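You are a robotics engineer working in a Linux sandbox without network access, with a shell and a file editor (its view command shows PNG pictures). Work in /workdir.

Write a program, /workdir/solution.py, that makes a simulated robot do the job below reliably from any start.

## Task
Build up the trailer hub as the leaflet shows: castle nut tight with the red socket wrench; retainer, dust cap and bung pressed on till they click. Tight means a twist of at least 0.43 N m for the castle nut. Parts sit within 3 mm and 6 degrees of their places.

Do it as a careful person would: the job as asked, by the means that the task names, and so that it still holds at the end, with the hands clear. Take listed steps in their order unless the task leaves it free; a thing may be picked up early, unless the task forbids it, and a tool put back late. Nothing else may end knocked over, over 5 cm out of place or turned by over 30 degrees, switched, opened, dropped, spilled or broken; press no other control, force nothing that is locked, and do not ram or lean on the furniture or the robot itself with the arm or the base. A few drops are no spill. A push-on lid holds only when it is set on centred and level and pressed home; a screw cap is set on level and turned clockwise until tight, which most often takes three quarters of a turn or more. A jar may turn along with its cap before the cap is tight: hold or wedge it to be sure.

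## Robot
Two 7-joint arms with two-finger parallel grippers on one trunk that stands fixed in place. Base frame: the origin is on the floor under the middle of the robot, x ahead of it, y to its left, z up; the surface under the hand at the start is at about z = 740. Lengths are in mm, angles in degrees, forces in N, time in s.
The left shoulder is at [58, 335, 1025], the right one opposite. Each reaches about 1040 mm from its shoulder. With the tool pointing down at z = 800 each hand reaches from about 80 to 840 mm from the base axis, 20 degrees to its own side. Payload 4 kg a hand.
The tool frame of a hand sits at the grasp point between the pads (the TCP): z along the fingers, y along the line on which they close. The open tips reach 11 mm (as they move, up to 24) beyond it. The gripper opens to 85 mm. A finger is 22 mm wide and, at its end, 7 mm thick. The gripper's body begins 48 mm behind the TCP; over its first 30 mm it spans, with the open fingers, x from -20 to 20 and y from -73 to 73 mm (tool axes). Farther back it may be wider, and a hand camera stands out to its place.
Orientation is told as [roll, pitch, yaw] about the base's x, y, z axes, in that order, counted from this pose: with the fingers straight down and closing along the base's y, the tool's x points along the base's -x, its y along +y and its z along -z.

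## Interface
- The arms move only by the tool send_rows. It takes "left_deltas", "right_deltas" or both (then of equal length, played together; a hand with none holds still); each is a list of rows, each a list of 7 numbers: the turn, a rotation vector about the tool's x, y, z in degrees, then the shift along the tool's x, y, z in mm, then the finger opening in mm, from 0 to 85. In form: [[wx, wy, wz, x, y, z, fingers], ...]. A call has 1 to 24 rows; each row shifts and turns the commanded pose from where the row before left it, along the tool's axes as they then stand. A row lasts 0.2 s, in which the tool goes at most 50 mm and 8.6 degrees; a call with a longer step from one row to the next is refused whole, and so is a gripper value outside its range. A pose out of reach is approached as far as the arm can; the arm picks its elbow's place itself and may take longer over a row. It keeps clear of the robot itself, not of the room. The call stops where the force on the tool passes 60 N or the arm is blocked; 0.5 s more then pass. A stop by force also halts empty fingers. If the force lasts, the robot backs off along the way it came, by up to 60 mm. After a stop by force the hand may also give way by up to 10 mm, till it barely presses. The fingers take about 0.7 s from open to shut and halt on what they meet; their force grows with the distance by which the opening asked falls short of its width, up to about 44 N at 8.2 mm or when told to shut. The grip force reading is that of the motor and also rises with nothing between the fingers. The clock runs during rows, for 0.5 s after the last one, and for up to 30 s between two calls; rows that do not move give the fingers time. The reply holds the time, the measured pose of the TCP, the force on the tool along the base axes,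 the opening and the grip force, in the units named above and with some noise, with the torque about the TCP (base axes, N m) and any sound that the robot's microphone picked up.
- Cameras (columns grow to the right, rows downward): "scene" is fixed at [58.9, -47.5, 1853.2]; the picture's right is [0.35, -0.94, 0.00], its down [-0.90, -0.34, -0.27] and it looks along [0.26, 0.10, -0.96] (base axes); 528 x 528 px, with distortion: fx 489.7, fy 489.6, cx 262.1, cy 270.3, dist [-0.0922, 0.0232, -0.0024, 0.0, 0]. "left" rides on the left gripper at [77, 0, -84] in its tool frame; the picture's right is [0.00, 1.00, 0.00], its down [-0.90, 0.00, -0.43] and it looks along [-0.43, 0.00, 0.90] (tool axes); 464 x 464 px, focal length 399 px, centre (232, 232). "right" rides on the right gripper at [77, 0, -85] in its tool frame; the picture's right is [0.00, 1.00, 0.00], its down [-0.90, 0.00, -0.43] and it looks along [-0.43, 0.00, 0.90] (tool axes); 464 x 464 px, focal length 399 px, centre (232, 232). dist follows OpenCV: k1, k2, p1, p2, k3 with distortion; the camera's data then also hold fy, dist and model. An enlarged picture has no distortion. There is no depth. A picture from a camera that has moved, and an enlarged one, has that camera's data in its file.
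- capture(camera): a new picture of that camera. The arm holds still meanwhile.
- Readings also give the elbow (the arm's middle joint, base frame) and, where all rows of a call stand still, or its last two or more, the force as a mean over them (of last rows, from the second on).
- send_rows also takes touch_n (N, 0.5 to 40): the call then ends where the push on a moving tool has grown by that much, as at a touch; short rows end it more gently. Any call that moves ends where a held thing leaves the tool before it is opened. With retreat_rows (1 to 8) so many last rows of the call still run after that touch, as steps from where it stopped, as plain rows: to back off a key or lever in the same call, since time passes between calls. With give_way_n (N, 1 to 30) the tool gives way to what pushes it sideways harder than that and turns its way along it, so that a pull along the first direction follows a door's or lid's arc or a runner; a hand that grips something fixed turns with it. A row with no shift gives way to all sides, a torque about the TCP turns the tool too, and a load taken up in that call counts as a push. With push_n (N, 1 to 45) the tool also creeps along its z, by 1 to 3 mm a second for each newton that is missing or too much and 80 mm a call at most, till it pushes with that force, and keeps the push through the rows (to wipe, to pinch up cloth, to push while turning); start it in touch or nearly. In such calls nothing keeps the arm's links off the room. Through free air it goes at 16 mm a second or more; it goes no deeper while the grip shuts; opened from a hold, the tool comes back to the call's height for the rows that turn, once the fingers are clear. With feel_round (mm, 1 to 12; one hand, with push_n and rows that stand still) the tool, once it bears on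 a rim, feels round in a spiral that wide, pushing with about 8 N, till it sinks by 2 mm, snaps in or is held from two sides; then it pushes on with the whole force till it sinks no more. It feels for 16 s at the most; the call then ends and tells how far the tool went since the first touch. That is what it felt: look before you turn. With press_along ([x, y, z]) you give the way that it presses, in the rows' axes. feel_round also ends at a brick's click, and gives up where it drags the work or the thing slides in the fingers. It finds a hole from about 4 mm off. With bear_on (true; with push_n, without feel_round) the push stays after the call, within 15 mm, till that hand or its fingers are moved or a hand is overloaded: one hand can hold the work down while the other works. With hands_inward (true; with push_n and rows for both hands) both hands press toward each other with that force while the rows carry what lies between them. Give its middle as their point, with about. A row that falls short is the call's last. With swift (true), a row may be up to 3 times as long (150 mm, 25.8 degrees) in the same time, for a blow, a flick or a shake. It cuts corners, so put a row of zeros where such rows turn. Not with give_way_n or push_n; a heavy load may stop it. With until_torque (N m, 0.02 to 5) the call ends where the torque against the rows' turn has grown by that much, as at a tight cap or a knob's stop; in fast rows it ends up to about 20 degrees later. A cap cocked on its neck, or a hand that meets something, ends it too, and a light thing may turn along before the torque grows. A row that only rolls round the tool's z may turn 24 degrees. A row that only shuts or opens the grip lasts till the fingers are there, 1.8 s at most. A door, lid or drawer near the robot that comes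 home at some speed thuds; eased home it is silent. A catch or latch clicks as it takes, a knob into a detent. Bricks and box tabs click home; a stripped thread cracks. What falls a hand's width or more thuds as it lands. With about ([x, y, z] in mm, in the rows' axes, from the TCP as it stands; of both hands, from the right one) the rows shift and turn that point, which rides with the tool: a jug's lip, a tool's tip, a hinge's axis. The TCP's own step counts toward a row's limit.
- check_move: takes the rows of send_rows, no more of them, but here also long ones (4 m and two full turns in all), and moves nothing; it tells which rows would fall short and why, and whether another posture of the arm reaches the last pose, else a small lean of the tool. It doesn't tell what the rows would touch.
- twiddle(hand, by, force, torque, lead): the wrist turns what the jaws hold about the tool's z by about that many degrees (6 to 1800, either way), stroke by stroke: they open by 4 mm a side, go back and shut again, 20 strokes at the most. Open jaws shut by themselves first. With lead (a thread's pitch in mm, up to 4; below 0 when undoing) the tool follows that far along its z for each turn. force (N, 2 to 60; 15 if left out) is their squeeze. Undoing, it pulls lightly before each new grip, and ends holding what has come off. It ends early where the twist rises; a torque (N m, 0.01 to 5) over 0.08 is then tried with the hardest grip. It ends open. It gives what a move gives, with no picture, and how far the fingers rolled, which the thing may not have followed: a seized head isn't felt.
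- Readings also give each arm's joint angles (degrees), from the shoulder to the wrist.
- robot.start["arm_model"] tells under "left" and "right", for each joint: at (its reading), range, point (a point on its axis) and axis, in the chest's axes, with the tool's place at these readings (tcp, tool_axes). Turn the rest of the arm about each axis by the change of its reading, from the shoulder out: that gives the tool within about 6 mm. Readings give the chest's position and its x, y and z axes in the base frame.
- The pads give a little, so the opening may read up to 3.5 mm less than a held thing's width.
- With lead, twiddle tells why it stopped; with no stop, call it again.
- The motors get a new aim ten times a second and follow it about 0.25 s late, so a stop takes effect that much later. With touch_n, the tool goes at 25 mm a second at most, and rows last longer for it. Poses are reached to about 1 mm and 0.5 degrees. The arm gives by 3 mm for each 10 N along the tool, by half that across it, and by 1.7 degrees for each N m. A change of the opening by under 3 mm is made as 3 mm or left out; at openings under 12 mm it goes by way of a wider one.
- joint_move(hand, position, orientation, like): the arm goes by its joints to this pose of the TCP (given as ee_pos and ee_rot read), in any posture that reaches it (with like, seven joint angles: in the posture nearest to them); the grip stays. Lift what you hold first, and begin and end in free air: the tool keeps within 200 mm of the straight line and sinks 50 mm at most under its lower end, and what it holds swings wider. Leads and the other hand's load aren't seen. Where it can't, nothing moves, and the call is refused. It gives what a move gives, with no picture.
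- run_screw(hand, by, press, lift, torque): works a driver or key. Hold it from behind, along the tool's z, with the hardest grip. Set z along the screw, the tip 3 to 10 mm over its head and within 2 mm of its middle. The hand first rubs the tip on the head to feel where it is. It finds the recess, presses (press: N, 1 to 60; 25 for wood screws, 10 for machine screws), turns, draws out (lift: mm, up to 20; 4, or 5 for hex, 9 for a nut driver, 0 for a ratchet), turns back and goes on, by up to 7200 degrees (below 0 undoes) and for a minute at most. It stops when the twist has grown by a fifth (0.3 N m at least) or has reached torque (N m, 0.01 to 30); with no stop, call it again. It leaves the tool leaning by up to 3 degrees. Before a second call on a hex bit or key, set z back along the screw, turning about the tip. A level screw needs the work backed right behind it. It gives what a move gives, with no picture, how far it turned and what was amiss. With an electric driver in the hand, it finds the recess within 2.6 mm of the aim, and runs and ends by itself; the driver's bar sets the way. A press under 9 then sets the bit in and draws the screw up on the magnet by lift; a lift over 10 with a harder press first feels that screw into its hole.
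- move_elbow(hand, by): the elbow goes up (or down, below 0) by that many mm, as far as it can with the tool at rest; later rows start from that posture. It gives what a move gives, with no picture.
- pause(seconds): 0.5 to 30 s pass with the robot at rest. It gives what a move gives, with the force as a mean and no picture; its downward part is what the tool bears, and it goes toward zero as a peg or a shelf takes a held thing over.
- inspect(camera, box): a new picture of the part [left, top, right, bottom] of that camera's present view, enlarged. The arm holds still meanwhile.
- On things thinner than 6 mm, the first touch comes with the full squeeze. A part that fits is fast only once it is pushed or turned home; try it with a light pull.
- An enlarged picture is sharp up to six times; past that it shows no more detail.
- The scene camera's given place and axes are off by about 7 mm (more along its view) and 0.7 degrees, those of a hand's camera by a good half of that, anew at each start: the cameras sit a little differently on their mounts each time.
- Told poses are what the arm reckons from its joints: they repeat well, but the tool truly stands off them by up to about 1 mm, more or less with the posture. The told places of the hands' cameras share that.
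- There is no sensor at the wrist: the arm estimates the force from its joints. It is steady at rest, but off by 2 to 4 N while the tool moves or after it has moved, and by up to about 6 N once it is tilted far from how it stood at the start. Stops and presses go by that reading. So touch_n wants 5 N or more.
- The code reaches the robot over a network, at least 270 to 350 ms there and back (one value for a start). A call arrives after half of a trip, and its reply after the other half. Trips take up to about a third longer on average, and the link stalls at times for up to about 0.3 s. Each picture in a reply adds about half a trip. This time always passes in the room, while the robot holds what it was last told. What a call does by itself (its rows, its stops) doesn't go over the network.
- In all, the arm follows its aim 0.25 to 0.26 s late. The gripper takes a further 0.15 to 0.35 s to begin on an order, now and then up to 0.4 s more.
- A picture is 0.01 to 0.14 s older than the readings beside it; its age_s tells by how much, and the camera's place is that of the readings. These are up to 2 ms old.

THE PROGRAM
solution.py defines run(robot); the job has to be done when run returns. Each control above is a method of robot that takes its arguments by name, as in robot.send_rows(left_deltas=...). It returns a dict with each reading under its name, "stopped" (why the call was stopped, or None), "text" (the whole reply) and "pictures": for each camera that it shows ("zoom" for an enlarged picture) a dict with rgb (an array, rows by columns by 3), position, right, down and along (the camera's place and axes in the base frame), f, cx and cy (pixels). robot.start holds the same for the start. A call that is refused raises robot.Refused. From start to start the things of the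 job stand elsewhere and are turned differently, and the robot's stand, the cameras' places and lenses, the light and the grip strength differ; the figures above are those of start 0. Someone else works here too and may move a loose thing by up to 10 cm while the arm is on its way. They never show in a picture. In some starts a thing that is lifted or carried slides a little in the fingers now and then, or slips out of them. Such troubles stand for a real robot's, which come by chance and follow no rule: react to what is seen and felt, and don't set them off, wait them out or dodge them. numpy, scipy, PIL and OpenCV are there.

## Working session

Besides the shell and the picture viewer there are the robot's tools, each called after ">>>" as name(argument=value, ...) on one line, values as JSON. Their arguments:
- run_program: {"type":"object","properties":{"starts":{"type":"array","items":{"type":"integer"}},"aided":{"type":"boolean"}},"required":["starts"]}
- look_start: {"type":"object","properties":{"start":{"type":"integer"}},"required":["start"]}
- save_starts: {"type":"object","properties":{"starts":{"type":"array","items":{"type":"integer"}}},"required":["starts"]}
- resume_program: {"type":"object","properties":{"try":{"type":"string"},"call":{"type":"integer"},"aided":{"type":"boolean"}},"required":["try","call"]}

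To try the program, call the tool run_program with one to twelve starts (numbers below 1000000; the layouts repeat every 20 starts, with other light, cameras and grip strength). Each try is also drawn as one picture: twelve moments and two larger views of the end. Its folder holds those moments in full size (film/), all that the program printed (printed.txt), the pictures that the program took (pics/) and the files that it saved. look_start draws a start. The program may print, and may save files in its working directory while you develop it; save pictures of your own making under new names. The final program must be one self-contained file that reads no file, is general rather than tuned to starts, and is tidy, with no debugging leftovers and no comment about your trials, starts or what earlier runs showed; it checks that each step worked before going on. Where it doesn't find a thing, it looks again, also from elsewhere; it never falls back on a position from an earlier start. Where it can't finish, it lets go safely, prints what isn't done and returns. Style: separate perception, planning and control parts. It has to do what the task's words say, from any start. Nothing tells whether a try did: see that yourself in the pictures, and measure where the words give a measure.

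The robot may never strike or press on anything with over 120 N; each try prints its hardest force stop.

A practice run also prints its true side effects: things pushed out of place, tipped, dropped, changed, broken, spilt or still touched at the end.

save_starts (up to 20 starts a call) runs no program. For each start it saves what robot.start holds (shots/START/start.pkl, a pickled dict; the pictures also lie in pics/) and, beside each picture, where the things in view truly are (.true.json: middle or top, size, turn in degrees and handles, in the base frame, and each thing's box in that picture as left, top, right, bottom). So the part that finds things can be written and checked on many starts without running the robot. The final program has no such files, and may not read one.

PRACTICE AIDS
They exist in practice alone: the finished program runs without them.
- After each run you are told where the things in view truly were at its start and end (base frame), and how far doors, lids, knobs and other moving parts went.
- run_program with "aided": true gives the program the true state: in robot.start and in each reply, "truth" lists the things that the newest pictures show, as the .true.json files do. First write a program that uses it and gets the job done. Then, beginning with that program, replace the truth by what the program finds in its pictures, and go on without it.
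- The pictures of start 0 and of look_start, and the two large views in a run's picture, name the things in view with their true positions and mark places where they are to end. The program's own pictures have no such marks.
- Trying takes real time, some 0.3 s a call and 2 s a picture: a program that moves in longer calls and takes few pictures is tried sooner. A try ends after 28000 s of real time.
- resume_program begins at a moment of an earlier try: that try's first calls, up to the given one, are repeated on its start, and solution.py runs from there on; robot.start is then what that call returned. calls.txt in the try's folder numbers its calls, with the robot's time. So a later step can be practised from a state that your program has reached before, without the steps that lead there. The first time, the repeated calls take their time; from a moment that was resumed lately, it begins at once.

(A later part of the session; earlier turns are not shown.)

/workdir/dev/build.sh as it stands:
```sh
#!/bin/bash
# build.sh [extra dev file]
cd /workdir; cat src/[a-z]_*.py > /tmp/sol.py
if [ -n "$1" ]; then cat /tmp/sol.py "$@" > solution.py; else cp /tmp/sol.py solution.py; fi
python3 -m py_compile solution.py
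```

```bash
cd /workdir; cat dev/ed.py; cat dev/res.py; cat dev/x1.py; grep -n -A200 '== fit the nut retainer' runs/043_start13/dbg.txt | cut -c1-220 | head -150
```

```text
def sub(path, old, new, count=1):
    path='/workdir/src/'+path
    s=open(path).read(); assert s.count(old)>=1, (path, old[:70]); open(path,'w').write(s.replace(old,new,count))
def between(path, a, b, new):
    path='/workdir/src/'+path
    s=open(path).read(); i=s.index(a); j=s.index(b,i); open(path,'w').write(s[:i]+new+s[j:])
# res.py RUN [label [experiment.py]]: list checkpoints, or build a resuming solution.py
import sys, glob, pickle, base64, subprocess
d = glob.glob('/workdir/runs/%s*' % sys.argv[1])[0]; ck = pickle.load(open(d + '/ck.pkl', 'rb'))
if len(sys.argv) < 3:
    print([(k, pickle.loads(v)['call'], round(pickle.loads(v)['t'])) for k, v in ck.items()]); sys.exit()
v = ck[sys.argv[2]]
open('/tmp/blob.py', 'w').write('BLOB = %r\ndef main(robot): exp(restore(robot, BLOB))\n' % base64.b64encode(v))
subprocess.run(['/workdir/dev/build.sh', 'dev/dbg.py', '/tmp/blob.py', sys.argv[3] if len(sys.argv) > 3 else 'dev/x1.py'])
print(d, 'call', pickle.loads(v)['call'], 't', pickle.loads(v)['t'])
def exp(job):
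    global VERBOSE
    VERBOSE = True
    job.seat(SEAL)
    job.scene.fitted.append(Thing(SEAL, at_height(job.axis, TABLE_Z + SEAL.seat)))
    job.fit(LARGE_BEARING)
278:1502 == fit the nut retainer
279-1502   grasp right [ 662.8 -235.1  740. ] roll 200 lean 0.0 aside 0 gap 30
280-1506   grasp right [ 660.1 -235.4  740. ] roll 200 lean 0.0 aside 0 gap 32
281-1516   close 1.0 e(0.0 -0.7 0.0 t0) moved [0.9 0.7 0. ]
282-1522   gripped [ 0.4 -0.2  0.1] 34.1 [0.7 3.1 0.7]
283-1524   carry [790, 790, 790, 790, 790, 790, 792, 832, 870, 900, 910, 930, 930, 930]
284-1528 DROP nut retainer r 104 h 110
285-1528   SLIPPED [552.3 -26.9 931.5] 41.5
286-1530   seen 0.52 over seat -0.6 tilt 0 e(-71.3 89.5 124.4 t0)
287-1533   seen 0.55 over seat -0.3 tilt 0 e(-71.1 89.5 124.7 t0)
288-1537     fits [(0.69, 0.99, 0, 740), (0.49, 0.92, 0, 740), (0.49, 0.91, 1, 740), (0.24, 0.54, 180, 740), (0.2, 0.55, 44, 740)]
289-1537   fallen? [600.2 -91.8 750. ] 0.99 0 740 e(2.2 0.7 0.0 t0)
290-1537   grasp right [600.2 -91.3 740. ] roll 259 lean 0.0 aside 6 gap 9
291-1551   close 0.99 e(-0.2 -1.1 0.0 t0) moved [-2.4 -1.8  0. ]
292-1559   gripped [0.3 0.3 0.3] 32.9 [1.5 1.4 0. ]
293-1560   carry [848, 878, 900, 900, 900, 910, 910, 920, 930, 930, 930, 930, 930, 930]
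294-1564     ['heard: thud']
295-1564 DROP nut retainer r 66 h 145
296-1564   SLIPPED [559.5 -29.1 930.3] 41.9
297-1566   seen 0.51 over seat -0.0 tilt 0 e(-557.9 350.8 124.0 t94)
298-1569   seen 0.51 over seat -0.2 tilt 0 e(-558.1 350.8 123.8 t94)
299-1586     fits [(0.18, 0.53, 138, 860), (0.17, 0.52, 143, 860), (0.17, 0.52, 142, 860), (0.17, 0.52, 141, 851), (0.16, 0.5, 138, 860)]
300-1586   fallen? [478.  50. 750.] 0.53 138 860 e(-557.2 337.4 128.3 t94)
301-1604     fits [(-0.05, 0.23, 156, 740), (-0.07, 0.23, 90, 740), (-0.1, 0.18, 173, 740), (-0.1, 0.18, 166, 740), (-0.1, 0.18, 145, 740)]
302-1604   fallen? [514.  -79.7 750. ] 0.23 156 740 e(-587.8 283.4 5.4 t94)
303-1604     fits [(0.04, 0.34, 75, 740), (-0.07, 0.21, 101, 740), (-0.08, 0.2, 102, 740), (-0.1, 0.2, 90, 740), (-0.11, 0.19, 90, 740)]
304-1604   fallen? [548.5 -78.  750. ] 0.34 75 740 e(-531.0 276.0 10.6 t94)
305-1604     fits [(0.03, 0.33, 31, 740), (0.02, 0.32, 0, 740), (-0.06, 0.24, 90, 740), (-0.08, 0.22, 90, 740), (-0.09, 0.19, 98, 740)]
306-1604   fallen? [459. -80. 750.] 0.33 31 740 e(-612.6 285.1 6.8 t94)
307-1604     fits [(0.05, 0.36, 51, 740), (0.02, 0.33, 151, 740), (0.01, 0.31, 66, 740), (-0.01, 0.29, 154, 740), (-0.09, 0.21, 0, 740)]
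308-1604   fallen? [632.  13. 750.] 0.36 51 740 e(-435.7 373.7 9.7 t94)
309-1614     fits [(-0.02, 0.28, 120, 740), (-0.02, 0.28, 118, 740), (-0.05, 0.24, 80, 740), (-0.08, 0.22, 90, 740), (-0.08, 0.2, 103, 740)]
310-1614   fallen? [453.2 -21.2 750. ] 0.28 120 740 e(-614.4 304.6 10.5 t94)
311-1614     fits [(-0.07, 0.23, 90, 750), (-0.07, 0.23, 90, 750), (-0.07, 0.21, 40, 750), (-0.07, 0.21, 17, 823), (-0.08, 0.2, 165, 740)]
312-1614   fallen? [577.8   0.7 750. ] 0.23 90 750 e(-520.3 351.0 19.9 t94)
313-1639     fits [(0.12, 0.45, 132, 824), (0.11, 0.44, 134, 740), (0.11, 0.44, 127, 740), (0.08, 0.4, 153, 824), (0.08, 0.4, 131, 750)]
314-1639   fallen? [540.  45. 750.] 0.45 132 824 e(-555.1 363.3 93.5 t94)
315-1657     fits [(0.25, 0.62, 145, 860), (0.23, 0.59, 161, 852), (0.23, 0.59, 141, 860), (0.19, 0.54, 150, 860), (0.19, 0.53, 165, 852)]
316-1657   fallen? [490. -28. 750.] 0.62 145 860 e(-557.5 358.9 127.6 t94)
317-1657   grasp left [530.7   8.1 879.5] roll 235 lean 0.0 aside 0 gap -4
318-1670   close 0.57 e(-549.3 355.9 127.6 t94) moved [ 8.4 -3.8  0. ]
319-1676   gripped [ 0.5 -3.4  0.7] 27.6 [ 2.7 -8.6  0.8]
320-1678   carry [935, 935, 935, 919, 912, 875, 875, 815, 795, 795, 795, 795, 795, 795]
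321-1680    stop [534.5  56.3 926.1] [ 1.1 -3.  -0.1] stopped in row 3 (left hand): the held thing left the tool; the commanded pose is now the 
322-1680   SLIPPED [534.5  56.3 926.1] 0.0
323-1698     fits [(0.27, 0.64, 146, 852), (0.25, 0.61, 155, 860), (0.2, 0.55, 140, 852), (0.19, 0.54, 140, 860), (0.19, 0.54, 137, 852)]
324-1698   fallen? [491. -67. 750.] 0.64 146 852 e(-559.9 357.0 119.6 t94)
325-1698   grasp left [527.8   7.  871.5] roll 253 lean 0.0 aside 0 gap -3
326-1711   close 0.5 e(-552.3 354.4 119.6 t94) moved [ 7.1 -2.   0. ]
327-1718   gripped [-0.4  0.2  1.4] 26.4 [-2.  -0.2  3.9]
328-1720   carry [935, 935, 935, 931, 914, 875, 875, 837, 795, 795, 795, 795, 795, 795]
329-1722 DROP nut retainer r 146 h 24
330-1722   SLIPPED [529.4  80.1 910.1] 0.0
331-1728     fits [(0.26, 0.62, 153, 860), (0.24, 0.6, 154, 852), (0.22, 0.58, 142, 852), (0.22, 0.52, 180, 874), (0.21, 0.56, 156, 874)]
332-1728   fallen? [459.2  -1.7 750. ] 0.62 153 860 e(-552.5 355.0 125.8 t94)
333-1749   grasp left [535.2   2.5 878.1] roll 205 lean 0.0 aside 0 gap -1
334-1755   close 0.58 e(-548.2 349.9 125.8 t94) moved [ 4.3 -4.   0. ]
335-1762   gripped [-0.3  3.3 -0.3] 27.6 [-3.1  3.8  1.1]
336-1764   carry [935, 935, 935, 928, 906, 875, 875, 831, 790, 790, 790, 790, 790, 790]
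337-1766    stop [539.9   6.1 899.8] [-0.6 -1.7 -2.6] stopped in row 4 (left hand): the force on the tool passed its limit at 110 N (the reading
338-1766   carry fell short [539.9   6.1 899.8] [ 29.2  40.4  -5.4  75.8   0.4  59.2 -55.4]
339-1768    stop [541.2   3.6 900.4] [ 2.4 -4.2 -4.2] stopped in row 3 (left hand): the arm was blocked (hand on something outside); the command
340-1770    stop [541.7   3.8 900.2] [ 2.1 -4.9 -2.8] stopped in row 2 (left hand): the arm was blocked (hand on something outside); the command
341-1771    stop [542.4   4.2 900.1] [ 2.  -4.5 -3.4] stopped in row 2 (left hand): the arm was blocked (hand on something outside); the command
342-1773    stop [531.9  24.1 909.9] [1.6 0.6 2.2] stopped in row 4 (left hand): the force on the tool passed its limit at 64 N (the readings
343-1773    posture [531.9  24.1 909.9] [402.2 168.4 960. ] [ 31.1  35.7  -0.1  83.   -3.7  53.6 -68.7]
344-1785   set down -4.3 [-0.4 -2.6  2.4]
345-1818     fits [(0.31, 0.69, 156, 874), (0.3, 0.67, 146, 860), (0.29, 0.67, 148, 852), (0.29, 0.67, 146, 860), (0.28, 0.65, 141, 860)]
346-1818   fallen? [461.2 -16.9 750. ] 0.69 156 874 e(-548.2 358.2 138.9 t94)
347-1829     fits [(0.33, 0.63, 180, 852), (0.29, 0.66, 149, 860), (0.28, 0.65, 163, 860), (0.28, 0.65, 142, 860), (0.25, 0.62, 152, 852)]
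348-1829   fallen? [491.2 -23.2 750. ] 0.63 180 852 e(-557.6 352.3 111.2 t94)
349-1847     fits [(0.14, 0.44, 90, 860), (0.1, 0.43, 140, 860), (0.1, 0.42, 142, 860), (0.09, 0.39, 90, 824), (0.08, 0.39, 103, 824)]
350-1847   fallen? [454.7  41.8 750. ] 0.44 90 860 e(-561.8 344.9 129.9 t94)
351-1847     fits [(0.02, 0.33, 106, 740), (0.02, 0.32, 90, 740), (-0.03, 0.27, 90, 740), (-0.1, 0.17, 110, 740), (-0.12, 0.15, 97, 740)]
352-1847   fallen? [547.3 -77.9 750. ] 0.33 106 740 e(-544.5 288.9 11.0 t94)
353-1847     fits [(-0.01, 0.29, 90, 740), (-0.02, 0.28, 90, 740), (-0.03, 0.26, 91, 740), (-0.13, 0.17, 0, 740), (-0.18, 0.07, 94, 740)]
354-1847   fallen? [511.8 -79.4 750. ] 0.29 90 740 e(-544.8 277.5 9.9 t94)
355-1847     fits [(-0.01, 0.29, 33, 740), (-0.01, 0.29, 19, 750), (-0.02, 0.28, 90, 740), (-0.03, 0.27, 90, 750), (-0.03, 0.27, 90, 750)]
356-1847   fallen? [539.2  38.8 750. ] 0.29 33 740 e(-547.1 403.6 7.0 t94)
357-1863     fits [(0.31, 0.69, 149, 852), (0.3, 0.67, 152, 860), (0.28, 0.65, 170, 860), (0.27, 0.64, 142, 852), (0.27, 0.64, 141, 852)]
358-1863   fallen? [492.    9.7 750. ] 0.69 149 852 e(-560.8 352.3 118.9 t94)
359-1863     fits [(0.46, 0.87, 164, 873), (0.45, 0.86, 164, 874), (0.44, 0.85, 153, 873), (0.42, 0.83, 144, 884), (0.39, 0.69, 180, 883)]
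360-1863   fallen? [504.  48. 750.] 0.87 164 873 e(-554.8 346.9 136.7 t94)
361-1884     fits [(0.23, 0.58, 140, 860), (0.22, 0.58, 166, 860), (0.22, 0.57, 151, 860), (0.2, 0.5, 0, 860), (0.18, 0.53, 141, 861)]
362-1884   fallen? [497.7 -56.2 750. ] 0.58 140 860 e(-546.8 350.7 128.9 t94)
363-1896     fits [(-0.03, 0.26, 156, 741), (-0.05, 0.24, 164, 740), (-0.05, 0.24, 159, 740), (-0.05, 0.24, 149, 740), (-0.11, 0.19, 180, 740)]
364-1896   fallen? [641.  39. 750.] 0.26 156 741 e(-433.8 383.0 5.9 t94)
365-1906     fits [(0.2, 0.55, 145, 853), (0.2, 0.55, 141, 861), (0.18, 0.53, 144, 859), (0.17, 0.51, 140, 852), (0.16, 0.49, 151, 824)]
366-1906   fallen? [486.7  35.6 750. ] 0.55 145 853 e(-559.2 343.3 120.1 t94)
367-1906   grasp right [538.    2.6 880.5] roll 121 lean 0.0 aside 0 gap -4
368-1920   close 0.72 e(-556.1 357.4 128.9 t94) moved [-10.    6.6   0. ]
369-1926   gripped [-0.  -0.1  0.6] 24.8 [1.4 1.8 0.3]
370-1928   carry [935, 925, 897, 835, 795, 795, 795, 795, 795, 795, 795, 795, 795, 795]
371-1930    stop [534.6   3.4 893.5] [-3.   1.3  2.5] stopped in row 6 (right hand): the arm was blocked; the commanded pose is now the measured
372-1930   carry fell short [534.6   3.4 893.5] [ 15.9  55.6 -36.   55.8  17.9  82.7  57. ]
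373-1932    stop [531.2   1.2 902. ] [2.6 3.1 0.5] stopped in row 3 (right hand): the force on the tool passed its limit at 71 N (the reading
374-1934    stop [531.2   1.2 902.1] [ 3.9  4.4 -3.6] stopped in row 2 (right hand): the arm was blocked (hand on something outside); the comman
375-1936    stop [531.    1.2 902.2] [ 5.6  4.1 -1.5] stopped in row 2 (right hand): the arm was blocked (hand on something outside); the comman
376-1937    stop [534.3  -5.1 903.7] [3.5 3.  0.5] stopped in row 4 (right hand): the force on the tool passed its limit at 67 N (the reading
377-1937    posture [534.3  -5.1 903.7] [ 618.  -336.1  960. ] [  6.6  49.5 -35.8  69.5   6.7  67.1  61.7]
378-1939    stop [531.2  -3.2 905. ] [ 2.7  2.7 -1.3] stopped (right hand): the arm was blocked (hand on something outside); the commanded pose 
379-1941    stop [ 586.7 -121.4  924.5] [1.7 1.9 0.3] stopped in row 4 (right hand): the held thing left the tool; the commanded pose is now the
380-1941   SLIPPED [ 586.7 -121.4  924.5] 0.0
381-1947     fits [(-0.06, 0.22, 103, 798), (-0.08, 0.2, 127, 798), (-0.09, 0.18, 104, 740), (-0.1, 0.18, 120, 798), (-0.1, 0.17, 126, 797)]
382-1947   fallen? [516.8  40.8 750. ] 0.22 103 798 e(-551.6 359.2 68.8 t94)
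383-1947     fits [(0.15, 0.48, 40, 824), (0.13, 0.46, 143, 856), (0.13, 0.46, 43, 740), (0.1, 0.42, 134, 824), (0.09, 0.42, 136, 824)]
384-1947   fallen? [424.9  16.8 750. ] 0.48 40 824 e(-577.5 346.8 92.4 t94)
385-1947     fits [(0.07, 0.39, 21, 740), (0.01, 0.32, 14, 775), (-0.0, 0.3, 32, 740), (0.0, 0.3, 27, 740), (-0.02, 0.28, 29, 775)]
386-1947   fallen? [631.2  22.8 750. ] 0.39 21 740 e(-434.1 371.5 4.5 t94)
387-1947     fits [(0.05, 0.36, 117, 740), (0.0, 0.3, 91, 740), (-0.01, 0.29, 90, 740), (-0.01, 0.28, 61, 740), (-0.04, 0.25, 85, 740)]
388-1947   fallen? [431.2 -39.2 750. ] 0.36 117 740 e(-655.3 327.2 11.0 t94)
389-1973     fits [(-0.0, 0.29, 31, 746), (-0.01, 0.29, 34, 746), (-0.02, 0.28, 160, 740), (-0.03, 0.27, 90, 746), (-0.04, 0.26, 90, 746)]
390-1973   fallen? [635.6  26.6 750. ] 0.29 31 746 e(-431.0 385.9 12.7 t94)
391-1973     fits [(0.06, 0.37, 93, 740), (0.06, 0.37, 63, 740), (0.05, 0.36, 154, 824), (0.05, 0.36, 94, 740), (0.01, 0.31, 45, 824)]
392-1973   fallen? [543.8 106.3 750. ] 0.37 93 740 e(-536.4 465.3 10.2 t94)
393-1973     fits [(0.18, 0.52, 157, 766), (0.04, 0.35, 89, 740), (0.01, 0.32, 104, 824), (0.01, 0.31, 177, 766), (-0.0, 0.3, 92, 740)]
394-1973   fallen? [588.  59. 750.] 0.52 157 766 e(-509.3 366.1 30.7 t94)
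395-1993     fits [(-0.03, 0.27, 90, 740), (-0.07, 0.21, 121, 740), (-0.07, 0.21, 90, 740), (-0.08, 0.22, 90, 740), (-0.08, 0.2, 121, 740)]
396-1993   fallen? [512.  -77.7 750. ] 0.27 90 740 e(-584.7 278.7 9.9 t94)
397-1993     fits [(0.04, 0.34, 90, 740), (0.01, 0.31, 96, 740), (-0.02, 0.28, 90, 740), (-0.09, 0.18, 132, 741), (-0.11, 0.16, 167, 740)]
398-1993   fallen? [549.7 -76.5 750. ] 0.34 90 740 e(-517.7 289.5 9.9 t94)
399-1993     fits [(0.07, 0.37, 90, 750), (0.03, 0.33, 90, 740), (0.02, 0.33, 121, 750), (0.01, 0.31, 134, 740), (0.01, 0.31, 108, 750)]
400-1993   fallen? [462. -80. 750.] 0.37 90 750 e(-603.1 274.8 19.9 t94)
401-1993     fits [(0.12, 0.45, 83, 825), (0.11, 0.41, 90, 824), (0.06, 0.38, 90, 824), (0.06, 0.36, 90, 750), (0.06, 0.36, 90, 750)]
402-1993   fallen? [578.9  35.3 750. ] 0.45 83 825 e(-488.0 338.6 95.0 t94)
403-2022     fits [(0.22, 0.58, 144, 860), (0.22, 0.57, 161, 852), (0.2, 0.5, 180, 824), (0.19, 0.49, 180, 852), (0.18, 0.52, 153, 852)]
404-2022   fallen? [502.6 -49.6 750. ] 0.58 144 860 e(-560.5 359.1 128.1 t94)
405-2030     fits [(0.12, 0.45, 120, 824), (0.1, 0.43, 134, 750), (0.09, 0.41, 139, 824), (0.08, 0.38, 90, 750), (0.07, 0.39, 117, 750)]
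406-2030   fallen? [537.  40. 750.] 0.45 120 824 e(-548.3 364.0 94.6 t94)
407-2030     fits [(0.27, 0.64, 140, 860), (0.26, 0.56, 0, 860), (0.25, 0.61, 154, 860), (0.24, 0.6, 153, 860), (0.23, 0.53, 180, 852)]
408-2030   fallen? [473.2   0.8 750. ] 0.64 140 860 e(-552.6 345.2 128.1 t94)
409-2048     fits [(0.01, 0.31, 90, 824), (0.01, 0.31, 90, 824), (0.0, 0.3, 90, 824), (-0.01, 0.29, 117, 740), (-0.02, 0.28, 90, 740)]
410-2048   fallen? [632.  42. 750.] 0.31 90 824 e(-514.6 376.0 93.9 t94)
411-2048     fits [(0.0, 0.3, 52, 740), (-0.01, 0.29, 90, 740), (-0.04, 0.25, 132, 741), (-0.05, 0.25, 90, 740), (-0.06, 0.23, 135, 740)]
412-2048   fallen? [587.9  89.4 750. ] 0.3 52 740 e(-493.5 433.3 9.8 t94)
413-2062   grasp left [536.1  -6.  879.7] roll 228 lean 0.0 aside 0 gap -1
414-2067   close 0.66 e(-547.9 352.3 128.1 t94) moved [4.6 7.5 0. ]
415-2074   gripped [-0.8  1.7  0.2] 27.6 [0.1 0.9 1. ]
416-2076   carry [935, 935, 935, 929, 912, 875, 875, 832, 795, 795, 795, 795, 795, 795]
417-2078    stop [536.2   4.2 901.3] [-1.3  3.3 -0.5] stopped in row 4 (left hand): the force on the tool passed its limit at 98 N (the readings
418-2078   carry fell short [536.2   4.2 901.3] [ 33.7  40.8   1.9  74.3  -4.7  61.9 -55. ]
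419-2080    stop [537.4   2.3 901.8] [ 1.7  0.  -3.2] stopped in row 2 (left hand): the arm was blocked (hand on something outside); the command
420-2081    stop [537.7   2.5 901.8] [ 3.2 -3.7 -2.1] stopped in row 2 (left hand): the arm was blocked (hand on something outside); the command
421-2083    stop [537.8   2.6 901.8] [ 2.9 -2.2 -3.8] stopped in row 2 (left hand): the arm was blocked (hand on something outside); the command
422-2084    stop [526.6  14.6 900.8] [-9.4 11.3  1.3] stopped in row 3 (left hand): the force on the tool passed its limit at 66 N (the readings
423-2084    posture [526.6  14.6 900.8] [401.9 167.9 960. ] [ 35.   36.6   4.7  83.1  -7.5  53.5 -64.9]
424-2096   set down -7.4 [ 0.8 -1.4  1.2]
425-2119     fits [(0.04, 0.35, 89, 824), (0.03, 0.33, 90, 740), (0.02, 0.33, 105, 740), (0.01, 0.32, 91, 740), (0.0, 0.3, 90, 824)]
426-2119   fallen? [ 501. -131.  750.] 0.35 89 824 e(-593.8 316.0 93.8 t94)
427-2147     fits [(-0.04, 0.26, 90, 740), (-0.07, 0.21, 153, 740), (-0.1, 0.17, 164, 741), (-0.12, 0.15, 146, 740), (-0.12, 0.14, 172, 742)]
```

```bash
cd /workdir; for s in 1 12; do echo "=== $s"; grep -A400 '== fit the spindle washer' runs/043_start$s/dbg.txt | grep -v '   fits' | awk '!/fallen\?/ || $6>0.5 || $5>0.5 {print}' | cut -c1-170 | grep -v 'fallen.*\] 0\.[0-4]' | head -60; done
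```

```text
=== 1
 432 == fit the spindle washer
 432   grasp left [466.4 -87.7 758. ] roll 180 lean 0.0 aside 0 gap 48
 436   grasp left [470.  -89.6 758. ] roll 180 lean 0.0 aside 0 gap 47
 446   close 1.0 e(0.1 0.4 0.0 t0) moved [0.1 0.  0. ]
 452   gripped [0.4 0.  0.5] 31.9 [1.1 0.  0.4]
 453   carry [805, 805, 805, 808, 833, 863, 895, 895, 905, 905, 930, 930, 930, 930]
 456 DROP spindle washer r 75 h 138
 456   SLIPPED [581.2  49.5 925.4] 40.0
 459   seen 0.56 over seat 6.7 tilt 32 e(60.9 64.0 97.3 t90)
 462   seen 0.5 over seat 7.2 tilt 22 e(61.4 63.9 98.1 t90)
 466   fallen? [550.7  91.1 750. ] 0.6 40 860 e(64.8 64.0 105.3 t90)
 466   fallen? [529.9  52.3 750. ] 0.6 40 860 e(64.6 63.6 105.3 t90)
 486   fallen? [629.1  64.3 750. ] 0.62 24 861 e(54.2 62.8 102.3 t90)
 486   fallen? [599.  96. 750.] 0.63 19 860 e(52.0 64.9 100.5 t90)
 486   fallen? [515.6 -18.4 750. ] 0.54 90 740 e(1.4 1.2 -10.6 t90)
 510   fallen? [593.9   0.7 750. ] 0.63 45 860 e(60.2 74.4 105.6 t90)
 510   fallen? [550.7   8.5 750. ] 0.57 18 852 e(56.9 69.0 92.3 t90)
 510   grasp left [581.8  56.1 871.1] roll 100 lean 0.0 aside 0 gap 171
 532   close 0.21 e(67.9 82.2 105.6 t90) moved [7.5 7.8 0. ]
 532   missed
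 535   seen 0.57 over seat 8.1 tilt 15 e(55.7 62.7 99.0 t90)
 541   fallen? [530.  48. 750.] 0.6 41 860 e(64.9 64.6 105.3 t90)
 541   fallen? [547.2  88.6 750. ] 0.61 41 860 e(65.0 64.6 105.3 t90)
 560   fallen? [625.7  59.1 750. ] 0.51 90 860 e(56.6 57.2 109.4 t90)
 560   fallen? [599.  93. 750.] 0.61 31 852 e(52.8 67.3 95.3 t90)
 560   fallen? [516. -19. 750.] 0.53 0 740 e(4.3 13.2 -25.0 t90)
 587   fallen? [551.6   5.5 750. ] 0.6 21 854 e(56.7 70.0 94.7 t90)
 587   fallen? [594.1  -4.3 750. ] 0.62 45 857 e(60.2 73.4 102.9 t90)
 587   grasp left [581.7  55.1 868.5] roll 97 lean 0.0 aside 0 gap 0
 612   close 0.26 e(56.5 65.9 102.9 t90) moved [-3.5 -7.5  0. ]
 612   missed
 615   seen 0.56 over seat 8.4 tilt 18 e(55.3 62.8 99.3 t90)
 621   fallen? [528.8  49.9 750. ] 0.6 23 853 e(59.4 63.5 94.0 t90)
 621   fallen? [548.  89. 750.] 0.62 43 860 e(65.1 64.5 105.5 t90)
 640   fallen? [625.4  58.9 750. ] 0.57 35 860 e(53.1 63.0 104.3 t90)
 640   fallen? [600.2  93.8 750. ] 0.61 15 852 e(55.0 67.4 91.6 t90)
 640   fallen? [516. -19. 750.] 0.56 90 750 e(0.1 0.9 -0.6 t90)
 665   fallen? [550.1   5.3 750. ] 0.57 22 853 e(56.7 69.7 93.8 t90)
 665   fallen? [593.9  -1.3 750. ] 0.65 43 857 e(60.3 73.3 102.5 t90)
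 708   fallen? [ 513.2 -352.8  750. ] 0.5 39 740 e(-3.1 -352.1 -15.0 t90)
 712   fallen? [ 493.2 -106.8  750. ] 0.52 70 740 e(-17.1 -79.7 -10.9 t90)
 728   fallen? [580.  73. 750.] 0.65 0 750 e(46.3 71.7 -15.0 t90)
 728   fallen? [564.9  32.3 750. ] 0.61 0 750 e(46.3 71.7 -15.0 t90)
 755   fallen? [644.7  73.9 750. ] 0.57 56 860 e(47.7 66.6 107.8 t90)
 755   fallen? [644.7  30.1 750. ] 0.63 13 860 e(51.4 64.6 98.4 t90)
 755   fallen? [ 845.1 -137.1  750. ] -0.0 33 741 e(312.1 -106.4 -15.5 t90)
 776   fallen? [575.8 131.7 750. ] 0.62 9 861 e(55.4 59.2 98.1 t90)
 776   fallen? [615.5 117.5 750. ] 0.61 12 860 e(59.5 58.5 98.5 t90)
 776   fallen? [508.8  -7.2 750. ] 0.97 90 750 e(0.0 2.7 -0.6 t90)
 776   grasp right [521.6 -12.3 766.4] roll 111 lean 0.0 aside 6 gap -20
 802   missed
 809   fallen? [576.5  73.9 750. ] 0.63 0 750 e(46.4 70.9 -15.0 t90)
 809   fallen? [568.5  31.1 750. ] 0.7 0 750 e(46.4 70.9 -15.0 t90)
 835   fallen? [644.7  30.1 750. ] 0.64 13 860 e(50.9 64.8 98.4 t90)
 835   fallen? [644.7  73.9 750. ] 0.59 11 862 e(50.3 69.0 100.0 t90)
 835   fallen? [ 843.5 -137.   750. ] -0.01 81 740 e(335.9 -125.7 -10.5 t90)
 855   fallen? [575.9 130.3 750. ] 0.64 7 861 e(55.2 60.5 97.7 t90)
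 855   fallen? [616.5 116.5 750. ] 0.59 12 852 e(60.5 64.3 90.1 t90)
 855   fallen? [508.7  -7.8 750. ] 0.94 90 750 e(-0.3 2.8 -0.6 t90)
 855   grasp right [521.3 -12.3 766.4] roll 112 lean 0.0 aside 6 gap -20
=== 12
 410 == fit the spindle washer
 410   grasp left [369.  10. 758.] roll 180 lean 0.0 aside 0 gap 48
 413   grasp left [369.3   9.8 758. ] roll 180 lean 0.0 aside 0 gap 47
 423   close 1.0 e(-0.6 -0.1 0.0 t0) moved [0.1 0.  0. ]
 430   gripped [ 0.6 -0.2  0.1] 32.0 [ 1.2 -1.   1.4]
 432   carry [805, 805, 805, 808, 833, 863, 895, 895, 905, 905, 925, 925, 925, 925]
 434     ['heard: thud']
 434 DROP spindle washer r 79 h 134
 434   SLIPPED [480.3 149.9 925.3] 40.0
 437   seen 0.56 over seat 8.0 tilt 28 e(53.1 78.8 117.7 t159)
 440   seen 0.52 over seat 6.0 tilt 29 e(52.3 79.0 115.8 t159)
 444   fallen? [448.3 189.1 750. ] 0.57 44 859 e(56.6 79.7 124.3 t159)
 444   fallen? [429.  67. 750.] 0.93 20 740 e(-1.2 0.5 -0.3 t159)
 444   grasp left [428.8  69.2 745.8] roll 125 lean 0.0 aside 0 gap -6
 464   close 0.99 e(-0.2 -0.5 -0.3 t159) moved [ 0.8 -0.9  0. ]
 467   missed
 474   fallen? [487. 219. 750.] 0.56 38 860 e(52.7 73.9 123.3 t159)
 474   fallen? [443.9 210.8 750. ] 0.59 9 860 e(53.2 75.8 116.9 t159)
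 474   fallen? [430.1  65.4 750. ] 0.97 21 740 e(-0.9 0.5 -0.2 t159)
 474   grasp left [429.2  69.2 745.9] roll 122 lean 0.0 aside 0 gap -6
 498   close 0.98 e(-0.2 -0.5 -0.2 t159) moved [ 0.7 -1.   0. ]
 504   missed
 511   fallen? [486. 221. 750.] 0.55 24 859 e(52.7 75.7 120.0 t159)
 511   fallen? [443.9 209.7 750. ] 0.55 0 860 e(52.3 76.5 114.0 t159)
 511   fallen? [429.2  65.4 750. ] 0.98 20 740 e(-0.9 0.5 -0.3 t159)
 528   fallen? [430.   65.7 750. ] 0.93 20 740 e(-0.2 0.3 -0.6 t159)
 528   fallen? [528.8 229.7 750. ] 0.58 5 860 e(44.0 77.5 115.8 t159)
 528   fallen? [565.2 204.9 750. ] 0.57 6 860 e(46.5 75.3 115.7 t159)
 548   fallen? [428.8  66.1 750. ] 0.81 21 740 e(-0.6 0.1 -0.2 t159)
 548   fallen? [501.2 161.1 750. ] 0.62 0 750 e(59.7 74.5 4.0 t159)
 548   fallen? [471.8 129.1 750. ] 0.65 0 750 e(59.7 74.4 4.0 t159)
 548   grasp left [489.7 142.4 750. ] roll 170 lean 0.0 aside 0 gap -49
 577   missed
 581   seen 0.52 over seat 7.2 tilt 14 e(52.6 78.1 117.1 t159)
 585   fallen? [422.4 153.9 750. ] 0.56 49 860 e(57.1 77.5 125.7 t159)
 585   fallen? [442.4 193.5 750. ] 0.56 49 860 e(57.6 78.7 125.6 t159)
 585   fallen? [428.8  67.1 750. ] 0.96 21 740 e(-1.3 0.4 -0.3 t159)
 604   fallen? [430.2  67.4 750. ] 0.94 21 740 e(-0.8 0.5 -0.4 t159)
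 604   fallen? [490.9 199.4 750. ] 0.55 13 860 e(46.2 79.4 117.9 t159)
 604   fallen? [525. 172. 750.] 0.56 34 858 e(47.4 76.8 121.3 t159)
 625   fallen? [450. 114. 750.] 0.59 19 860 e(48.2 87.8 119.1 t159)
 625   fallen? [492.1 102.8 750. ] 0.66 20 859 e(53.1 87.0 118.1 t159)
 625   grasp left [483.7 154.8 864.3] roll 183 lean 0.0 aside 0 gap 100
 645   close 0.49 e(59.1 79.1 118.1 t159) moved [ 6.1 -7.9  0. ]
 657   gripped [0.3 0.7 2. ] 15.1 [-0.2  1.8  6.3]
 659   missed
 662   seen 0.51 over seat 7.6 tilt 34 e(53.7 79.3 117.2 t159)
 666   fallen? [428.6  66.7 750. ] 0.9 21 740 e(-1.2 0.4 -0.3 t159)
 666   fallen? [428. 146. 750.] 0.57 43 860 e(56.3 78.6 124.3 t159)
 666   fallen? [445.2 186.6 750. ] 0.54 43 860 e(57.0 80.0 124.6 t159)
 685   fallen? [429.3  67.2 750. ] 0.92 20 740 e(-0.9 0.4 -0.2 t159)
 685   fallen? [493.2 194.9 750. ] 0.57 21 853 e(44.7 81.0 112.4 t159)
 685   fallen? [525.2 165.3 750. ] 0.57 31 859 e(47.1 77.3 121.0 t159)
 709   fallen? [453.9 103.6 750. ] 0.57 21 852 e(47.8 83.8 111.7 t159)
 709   fallen? [497.4  99.2 750. ] 0.57 12 860 e(51.3 86.3 117.2 t159)
 729   fallen? [417.  154.8 750. ] 0.56 12 860 e(54.8 86.9 117.7 t159)
 729   fallen? [426.7 116.2 750. ] 0.52 10 860 e(54.1 82.5 117.2 t159)
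 748   fallen? [438.6 151.  750. ] 0.58 44 824 e(38.6 76.3 88.8 t159)
 748   fallen? [460.3 114.9 750. ] 0.55 26 860 e(56.4 82.2 120.9 t159)
 790   fallen? [475.7 104.2 750. ] 0.57 37 859 e(54.7 85.2 122.4 t159)
```

```bash
cd /workdir; for s in 19; do echo "=== $s"; grep -A400 '== fit the hub' runs/043_start$s/dbg.txt | cut -c1-170 | grep -v 'fallen.*\] 0\.[0-4]' | head -70; done; ls runs/043_start19 runs/043_start19/film; grep -h SLIPPED -B4 runs/041_*/dbg.txt | cut -c1-150
```

```text
=== 19
 276 == fit the hub casting
 276   grasp left [530.3 302.3 740. ] roll 177 lean 0.0 aside 0 gap 46
 280   grasp left [525.1 299.1 740. ] roll 171 lean 0.0 aside 0 gap 53
 288   close 0.93 e(0.5 0.2 0.0 y0 t0) moved [0.4 0.1 0. ]
 294   gripped [ 0.1 -0.1  0.4] 56.3 [ 1.2  0.2 -0.8]
 296   carry [825, 825, 825, 845, 845, 845, 883, 950, 970, 970, 970, 970, 970, 970]
 298 DROP hub casting r 221 h 20
 298   SLIPPED [505.  266.5 834.4] 64.7
 302     fits [(1.04, 1.34, 0, 740), (1.03, 1.33, 0, 740), (0.16, 0.51, 170, 740), (0.08, 0.4, 163, 740), (0.06, 0.38, 13, 740)]
 302   fallen? [518.1 295.7 750. ] 1.34 0 740 e(0.6 -0.1 0.0 y-0 t0)
 302   grasp left [522.6 294.9 740. ] roll 172 lean 0.0 aside 0 gap 54
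 317   close 0.91 e(0.9 -0.4 0.0 y-0 t0) moved [ 0.3 -0.4  0. ]
 325   gripped [0.4 0.3 0. ] 56.3 [ 2.4 -2.1  3. ]
 326   carry [825, 825, 835, 845, 845, 845, 905, 960, 970, 970, 970, 970, 970, 970]
 330     ['heard: thud']
 330 DROP hub casting r 99 h 161
 330   SLIPPED [430.5  99.7 968.4] 64.7
 333   seen 0.19 over seat 67.7 tilt 22 e(-81.3 -194.3 115.2 y-25 t0)
 340   seen 0.11 over seat 56.3 tilt 0 e(-91.4 -195.9 106.3 y-25 t0)
 365     fits [(0.45, 0.75, 180, 740), (0.41, 0.71, 180, 740), (0.28, 0.65, 168, 740), (0.17, 0.51, 11, 740), (0.11, 0.43, 171, 740)]
 365   fallen? [453.  399.5 750. ] 0.75 180 740 e(-58.7 109.9 0.0 y-39 t0)
 375     fits [(0.35, 0.65, 180, 740), (0.28, 0.58, 180, 740), (0.2, 0.55, 154, 740), (0.16, 0.51, 161, 740), (0.13, 0.47, 161, 740)]
 375   fallen? [454.4 399.6 750. ] 0.65 180 740 e(-58.6 109.4 0.0 y39 t0)
 388     fits [(0.07, 0.37, 180, 740), (0.07, 0.37, 180, 740), (-0.07, 0.21, 170, 740), (-0.1, 0.17, 170, 740), (-0.11, 0.16, 152, 740)]
 416     fits [(0.45, 0.75, 180, 740), (0.43, 0.73, 180, 740), (0.27, 0.64, 171, 740), (0.23, 0.59, 154, 740), (0.21, 0.56, 160, 740)]
 416   fallen? [451.3 402.5 750. ] 0.75 180 740 e(-58.8 111.0 -0.0 y45 t0)
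 429     fits [(0.29, 0.59, 180, 740), (0.27, 0.57, 180, 740), (0.24, 0.6, 154, 740), (0.17, 0.51, 171, 740), (0.14, 0.47, 168, 740)]
 429   fallen? [464.9 417.9 750. ] 0.59 180 740 e(-59.7 109.6 0.0 y-22 t0)
 444     fits [(0.37, 0.67, 180, 740), (0.33, 0.63, 180, 740), (0.21, 0.56, 170, 740), (0.11, 0.44, 12, 740), (0.11, 0.43, 171, 741)]
 444   fallen? [469.1 394.2 750. ] 0.67 180 740 e(-59.9 109.9 0.0 y-34 t0)
 444   tip left 180 roll 291 -36.0 90
 459   close 0.32 e(-58.7 110.0 -0.0 y39 t0) moved [ 0.1 -1.   0. ]
 459   missed
 467     fits [(0.56, 0.86, 180, 740), (0.53, 0.83, 180, 740), (0.3, 0.67, 171, 740), (0.22, 0.57, 155, 740), (0.17, 0.51, 10, 740)]
 467   fallen? [451.  402.7 750. ] 0.86 180 740 e(-58.7 109.8 0.0 y-42 t0)
 467   tip left 180 roll 116 -36.0 90
 481   close 0.37 e(-59.6 110.6 0.0 y-38 t0) moved [-0.9  0.8  0. ]
 499   gripped [ 0.  -0.1  0.1] 59.9 [ 2.6 -0.4  1. ]
 516   set down -0.9 [ 1.4  0.1 -5.8]
 526     fits [(0.56, 0.86, 180, 740), (0.45, 0.75, 180, 740), (0.2, 0.54, 169, 740), (0.14, 0.48, 152, 740), (0.13, 0.46, 9, 740)]
 526   fallen? [489.5 298.7 750. ] 0.86 180 740 e(0.3 0.7 0.0 y-13 t180)
 526   tip left 180 roll 297 -36.0 90
 542   close 0.33 e(0.0 -0.8 0.0 y-1 t180) moved [-0.2 -1.5  0. ]
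 542   missed
 550     fits [(0.42, 0.72, 180, 740), (0.4, 0.7, 180, 740), (0.31, 0.69, 171, 740), (0.24, 0.6, 165, 740), (0.2, 0.55, 12, 740)]
 550   fallen? [487.5 309.9 750. ] 0.72 180 740 e(0.8 -1.0 0.0 y-25 t180)
 562    posture [489.1 287.3 999.8] [ 489.4  287.7 1000. ] [-38.8  42.5 -81.1  90.4  42.   83.5  68.3]
 568     fits [(0.43, 0.73, 180, 740), (0.43, 0.73, 180, 740), (0.19, 0.54, 172, 741), (0.14, 0.48, 12, 740), (0.14, 0.47, 168, 740)]
 568   fallen? [504.2 321.5 750. ] 0.73 180 740 e(-0.4 -0.1 0.0 y4 t180)
 583     fits [(0.38, 0.68, 180, 740), (0.37, 0.67, 180, 740), (0.12, 0.45, 167, 740), (0.11, 0.44, 12, 740), (0.02, 0.33, 169, 741)]
 583   fallen? [503.3 297.7 750. ] 0.68 180 740 e(-0.4 -0.1 0.0 y7 t180)
 583   tip left 180 roll 46 -36.0 90
 604   close 0.41 e(1.0 0.0 0.0 y-1 t180) moved [1.4 0.1 0. ]
 613   gripped [ 0.2 -0.4  0.6] 59.9 [ 3.8  0.8 -2. ]
 630   set down 0.1 [-2.  -1.4 -2.6]
 645     fits [(0.48, 0.78, 180, 740), (0.47, 0.77, 180, 740), (0.22, 0.58, 169, 740), (0.11, 0.44, 152, 740), (0.03, 0.33, 166, 740)]
 645   fallen? [412.  213.7 750. ] 0.78 180 740 e(-0.0 0.5 -0.0 y-29 t180)
 656     fits [(0.29, 0.66, 171, 740), (0.18, 0.48, 180, 740), (0.17, 0.47, 180, 740), (0.13, 0.46, 158, 740), (0.12, 0.45, 172, 740)]
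 656   fallen? [435.2 238.3 750. ] 0.66 171 740 e(0.8 -0.4 3.9 y44 t180)
 671     fits [(0.44, 0.74, 180, 740), (0.41, 0.71, 180, 740), (0.08, 0.4, 149, 740), (0.03, 0.34, 165, 740), (-0.0, 0.29, 10, 740)]
 671   fallen? [427.3 200.6 750. ] 0.74 180 740 e(1.0 -0.4 0.0 y35 t180)
 671   grasp left [429.  221.5 810. ] roll 203 lean 0.0 aside 0 gap 34
 686   close 0.47 e(1.5 0.5 -0.0 y-36 t180) moved [1.5 0.1 0. ]
 702   gripped [ 0.4 -0.4 -0.3] 59.1 [ 1.9 -1.4 -0.8]
 704   carry [850, 850, 850, 845, 845, 835, 835, 835, 835, 835, 835, 835, 835, 835]
 711   set down -0.3 [ 1.  -1.8 -4.8]
 722     fits [(0.48, 0.78, 180, 740), (0.46, 0.76, 180, 740), (0.32, 0.7, 172, 740), (0.21, 0.57, 168, 740), (0.21, 0.57, 10, 740)]
 722   fallen? [534.5 381.  750. ] 0.78 180 740 e(118.1 162.7 -0.0 y-42 t180)
 734     fits [(0.43, 0.73, 180, 740), (0.35, 0.65, 180, 740), (0.16, 0.5, 172, 741), (0.16, 0.5, 167, 740), (0.15, 0.49, 10, 740)]
 734   fallen? [549.7 395.1 750. ] 0.73 180 740 e(116.9 162.1 -0.0 y38 t180)
runs/043_start19:
calls.txt
ck.pkl
dbg.txt
film
film.png
log.pkl
pics
printed.txt
solution.py

runs/043_start19/film:
00_0s.png
01_35s.png
02_85s.png
03_149s.png
04_215s.png
05_312s.png
06_455s.png
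07_630s.png
08_831s.png
09_1032s.png
10_1216s.png
11_1374s.png
 479   close 0.95 e(-0.2 0.3 0.0 y0 t0) moved [ 0.1 -0.5  0. ]
 487   gripped [ 0.2  0.  -0.5] 23.9 [-1.2 -0.2  2.1]
 489   carry [790, 790, 790, 790, 790, 790, 790, 790, 815, 885, 905, 920, 935, 935]
 490    stop [ 406.6 -204.2  790.5] [-0.8 -0.1  1.8] stopped in row 4 (left hand): the held thing left the tool; the commanded pose is now the 
 490   SLIPPED [ 406.6 -204.2  790.5] 0.0
--
 728   close 0.98 e(-0.8 0.6 0.0 y-2 t0) moved [ 0.9 -0.2  0. ]
 737   gripped [0.2 0.2 0.2] 34.7 [ 1.9 -0.4  1.6]
 738   carry [805, 805, 805, 805, 805, 805, 820, 892, 915, 925, 925, 945, 945, 945]
 740    stop [ 631.8 -146.   805.6] [-0.3 -1.3  1. ] stopped in row 4 (right hand): the held thing left the tool; the commanded pose is now the
 740   SLIPPED [ 631.8 -146.   805.6] 13.7
--
1079   close 0.99 e(-1.5 -0.7 0.0 t0) moved [-0.4 -0.9  0. ]
1086   gripped [-0.2 -0.1 -0.3] 43.6 [ 1.3 -0.2  1.4]
1088   carry [800, 800, 800, 800, 800, 800, 800, 800, 800, 800, 821, 880, 935, 940]
1093    stop [ 472.  -141.2  802.7] [-0.7  1.2  4.9] stopped in row 20 (right hand): the held thing left the tool; the commanded pose is now th
1093   SLIPPED [ 472.  -141.2  802.7] 4.3
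--
 271   close 0.88 e(1.2 -0.1 0.0 y0 t0) moved [ 0.3 -0.2  0. ]
 284   gripped [-0.3  0.2  0. ] 56.3 [ 1.2 -1.2  0. ]
 285   carry [825, 825, 825, 825, 825, 825, 825, 825, 845, 909, 970, 970, 970, 970]
 290    stop [438.4 108.9 938.2] [ 0.7 -1.5 -3.1] stopped in row 18 (left hand): the held thing left the tool; the commanded pose is now the
 290   SLIPPED [438.4 108.9 938.2] 43.5
--
 347   close 1.0 e(-0.8 -0.5 0.5 t0) moved [ 0.  -0.3  0. ]
 351   gripped [ 0.8  0.3 -0.1] 38.8 [ 1.3 -1.9  0. ]
 352   carry [795, 795, 795, 795, 795, 795, 795, 795, 795, 795, 878, 915, 935, 935]
 357    stop [451.5 269.7 794.3] [ 0.8 -0.6 -1.5] stopped in row 19 (left hand): the held thing left the tool; the commanded pose is now the
 357   SLIPPED [451.5 269.7 794.3] 0.0
--
 974    held [-2.4  1.6 -0.2] 0.84 swung [-2.3  1.6  0.1] 0.92 ang 0.3
 974   hold 0.84 [-2.4  1.6 -0.2] e(-0.4 0.3 0.8 y0 t0)
 974   carry [945, 945, 945, 945, 910, 885, 810, 810, 810, 800, 800, 800, 800, 800]
 979    stop [ 392.9 -161.7  810.4] [ 0.9 -1.2 -1. ] stopped in row 12 (right hand): the held thing left the tool; the commanded pose is now th
 979   SLIPPED [ 392.9 -161.7  810.4] 16.0
--
1106   close 1.0 e(-0.9 0.1 0.0 t0) moved [ 0.1 -0.4  0. ]
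1114   gripped [ 0.1 -0.2  0.4] 43.2 [ 0.1 -0.6  0. ]
1116   carry [800, 800, 800, 800, 800, 800, 800, 800, 800, 885, 910, 940, 940, 940]
1120    stop [ 424.7 -141.6  801.7] [ 0.6 -1.9  1.8] stopped in row 15 (left hand): the held thing left the tool; the commanded pose is now the
1120   SLIPPED [ 424.7 -141.6  801.7] 32.5
```

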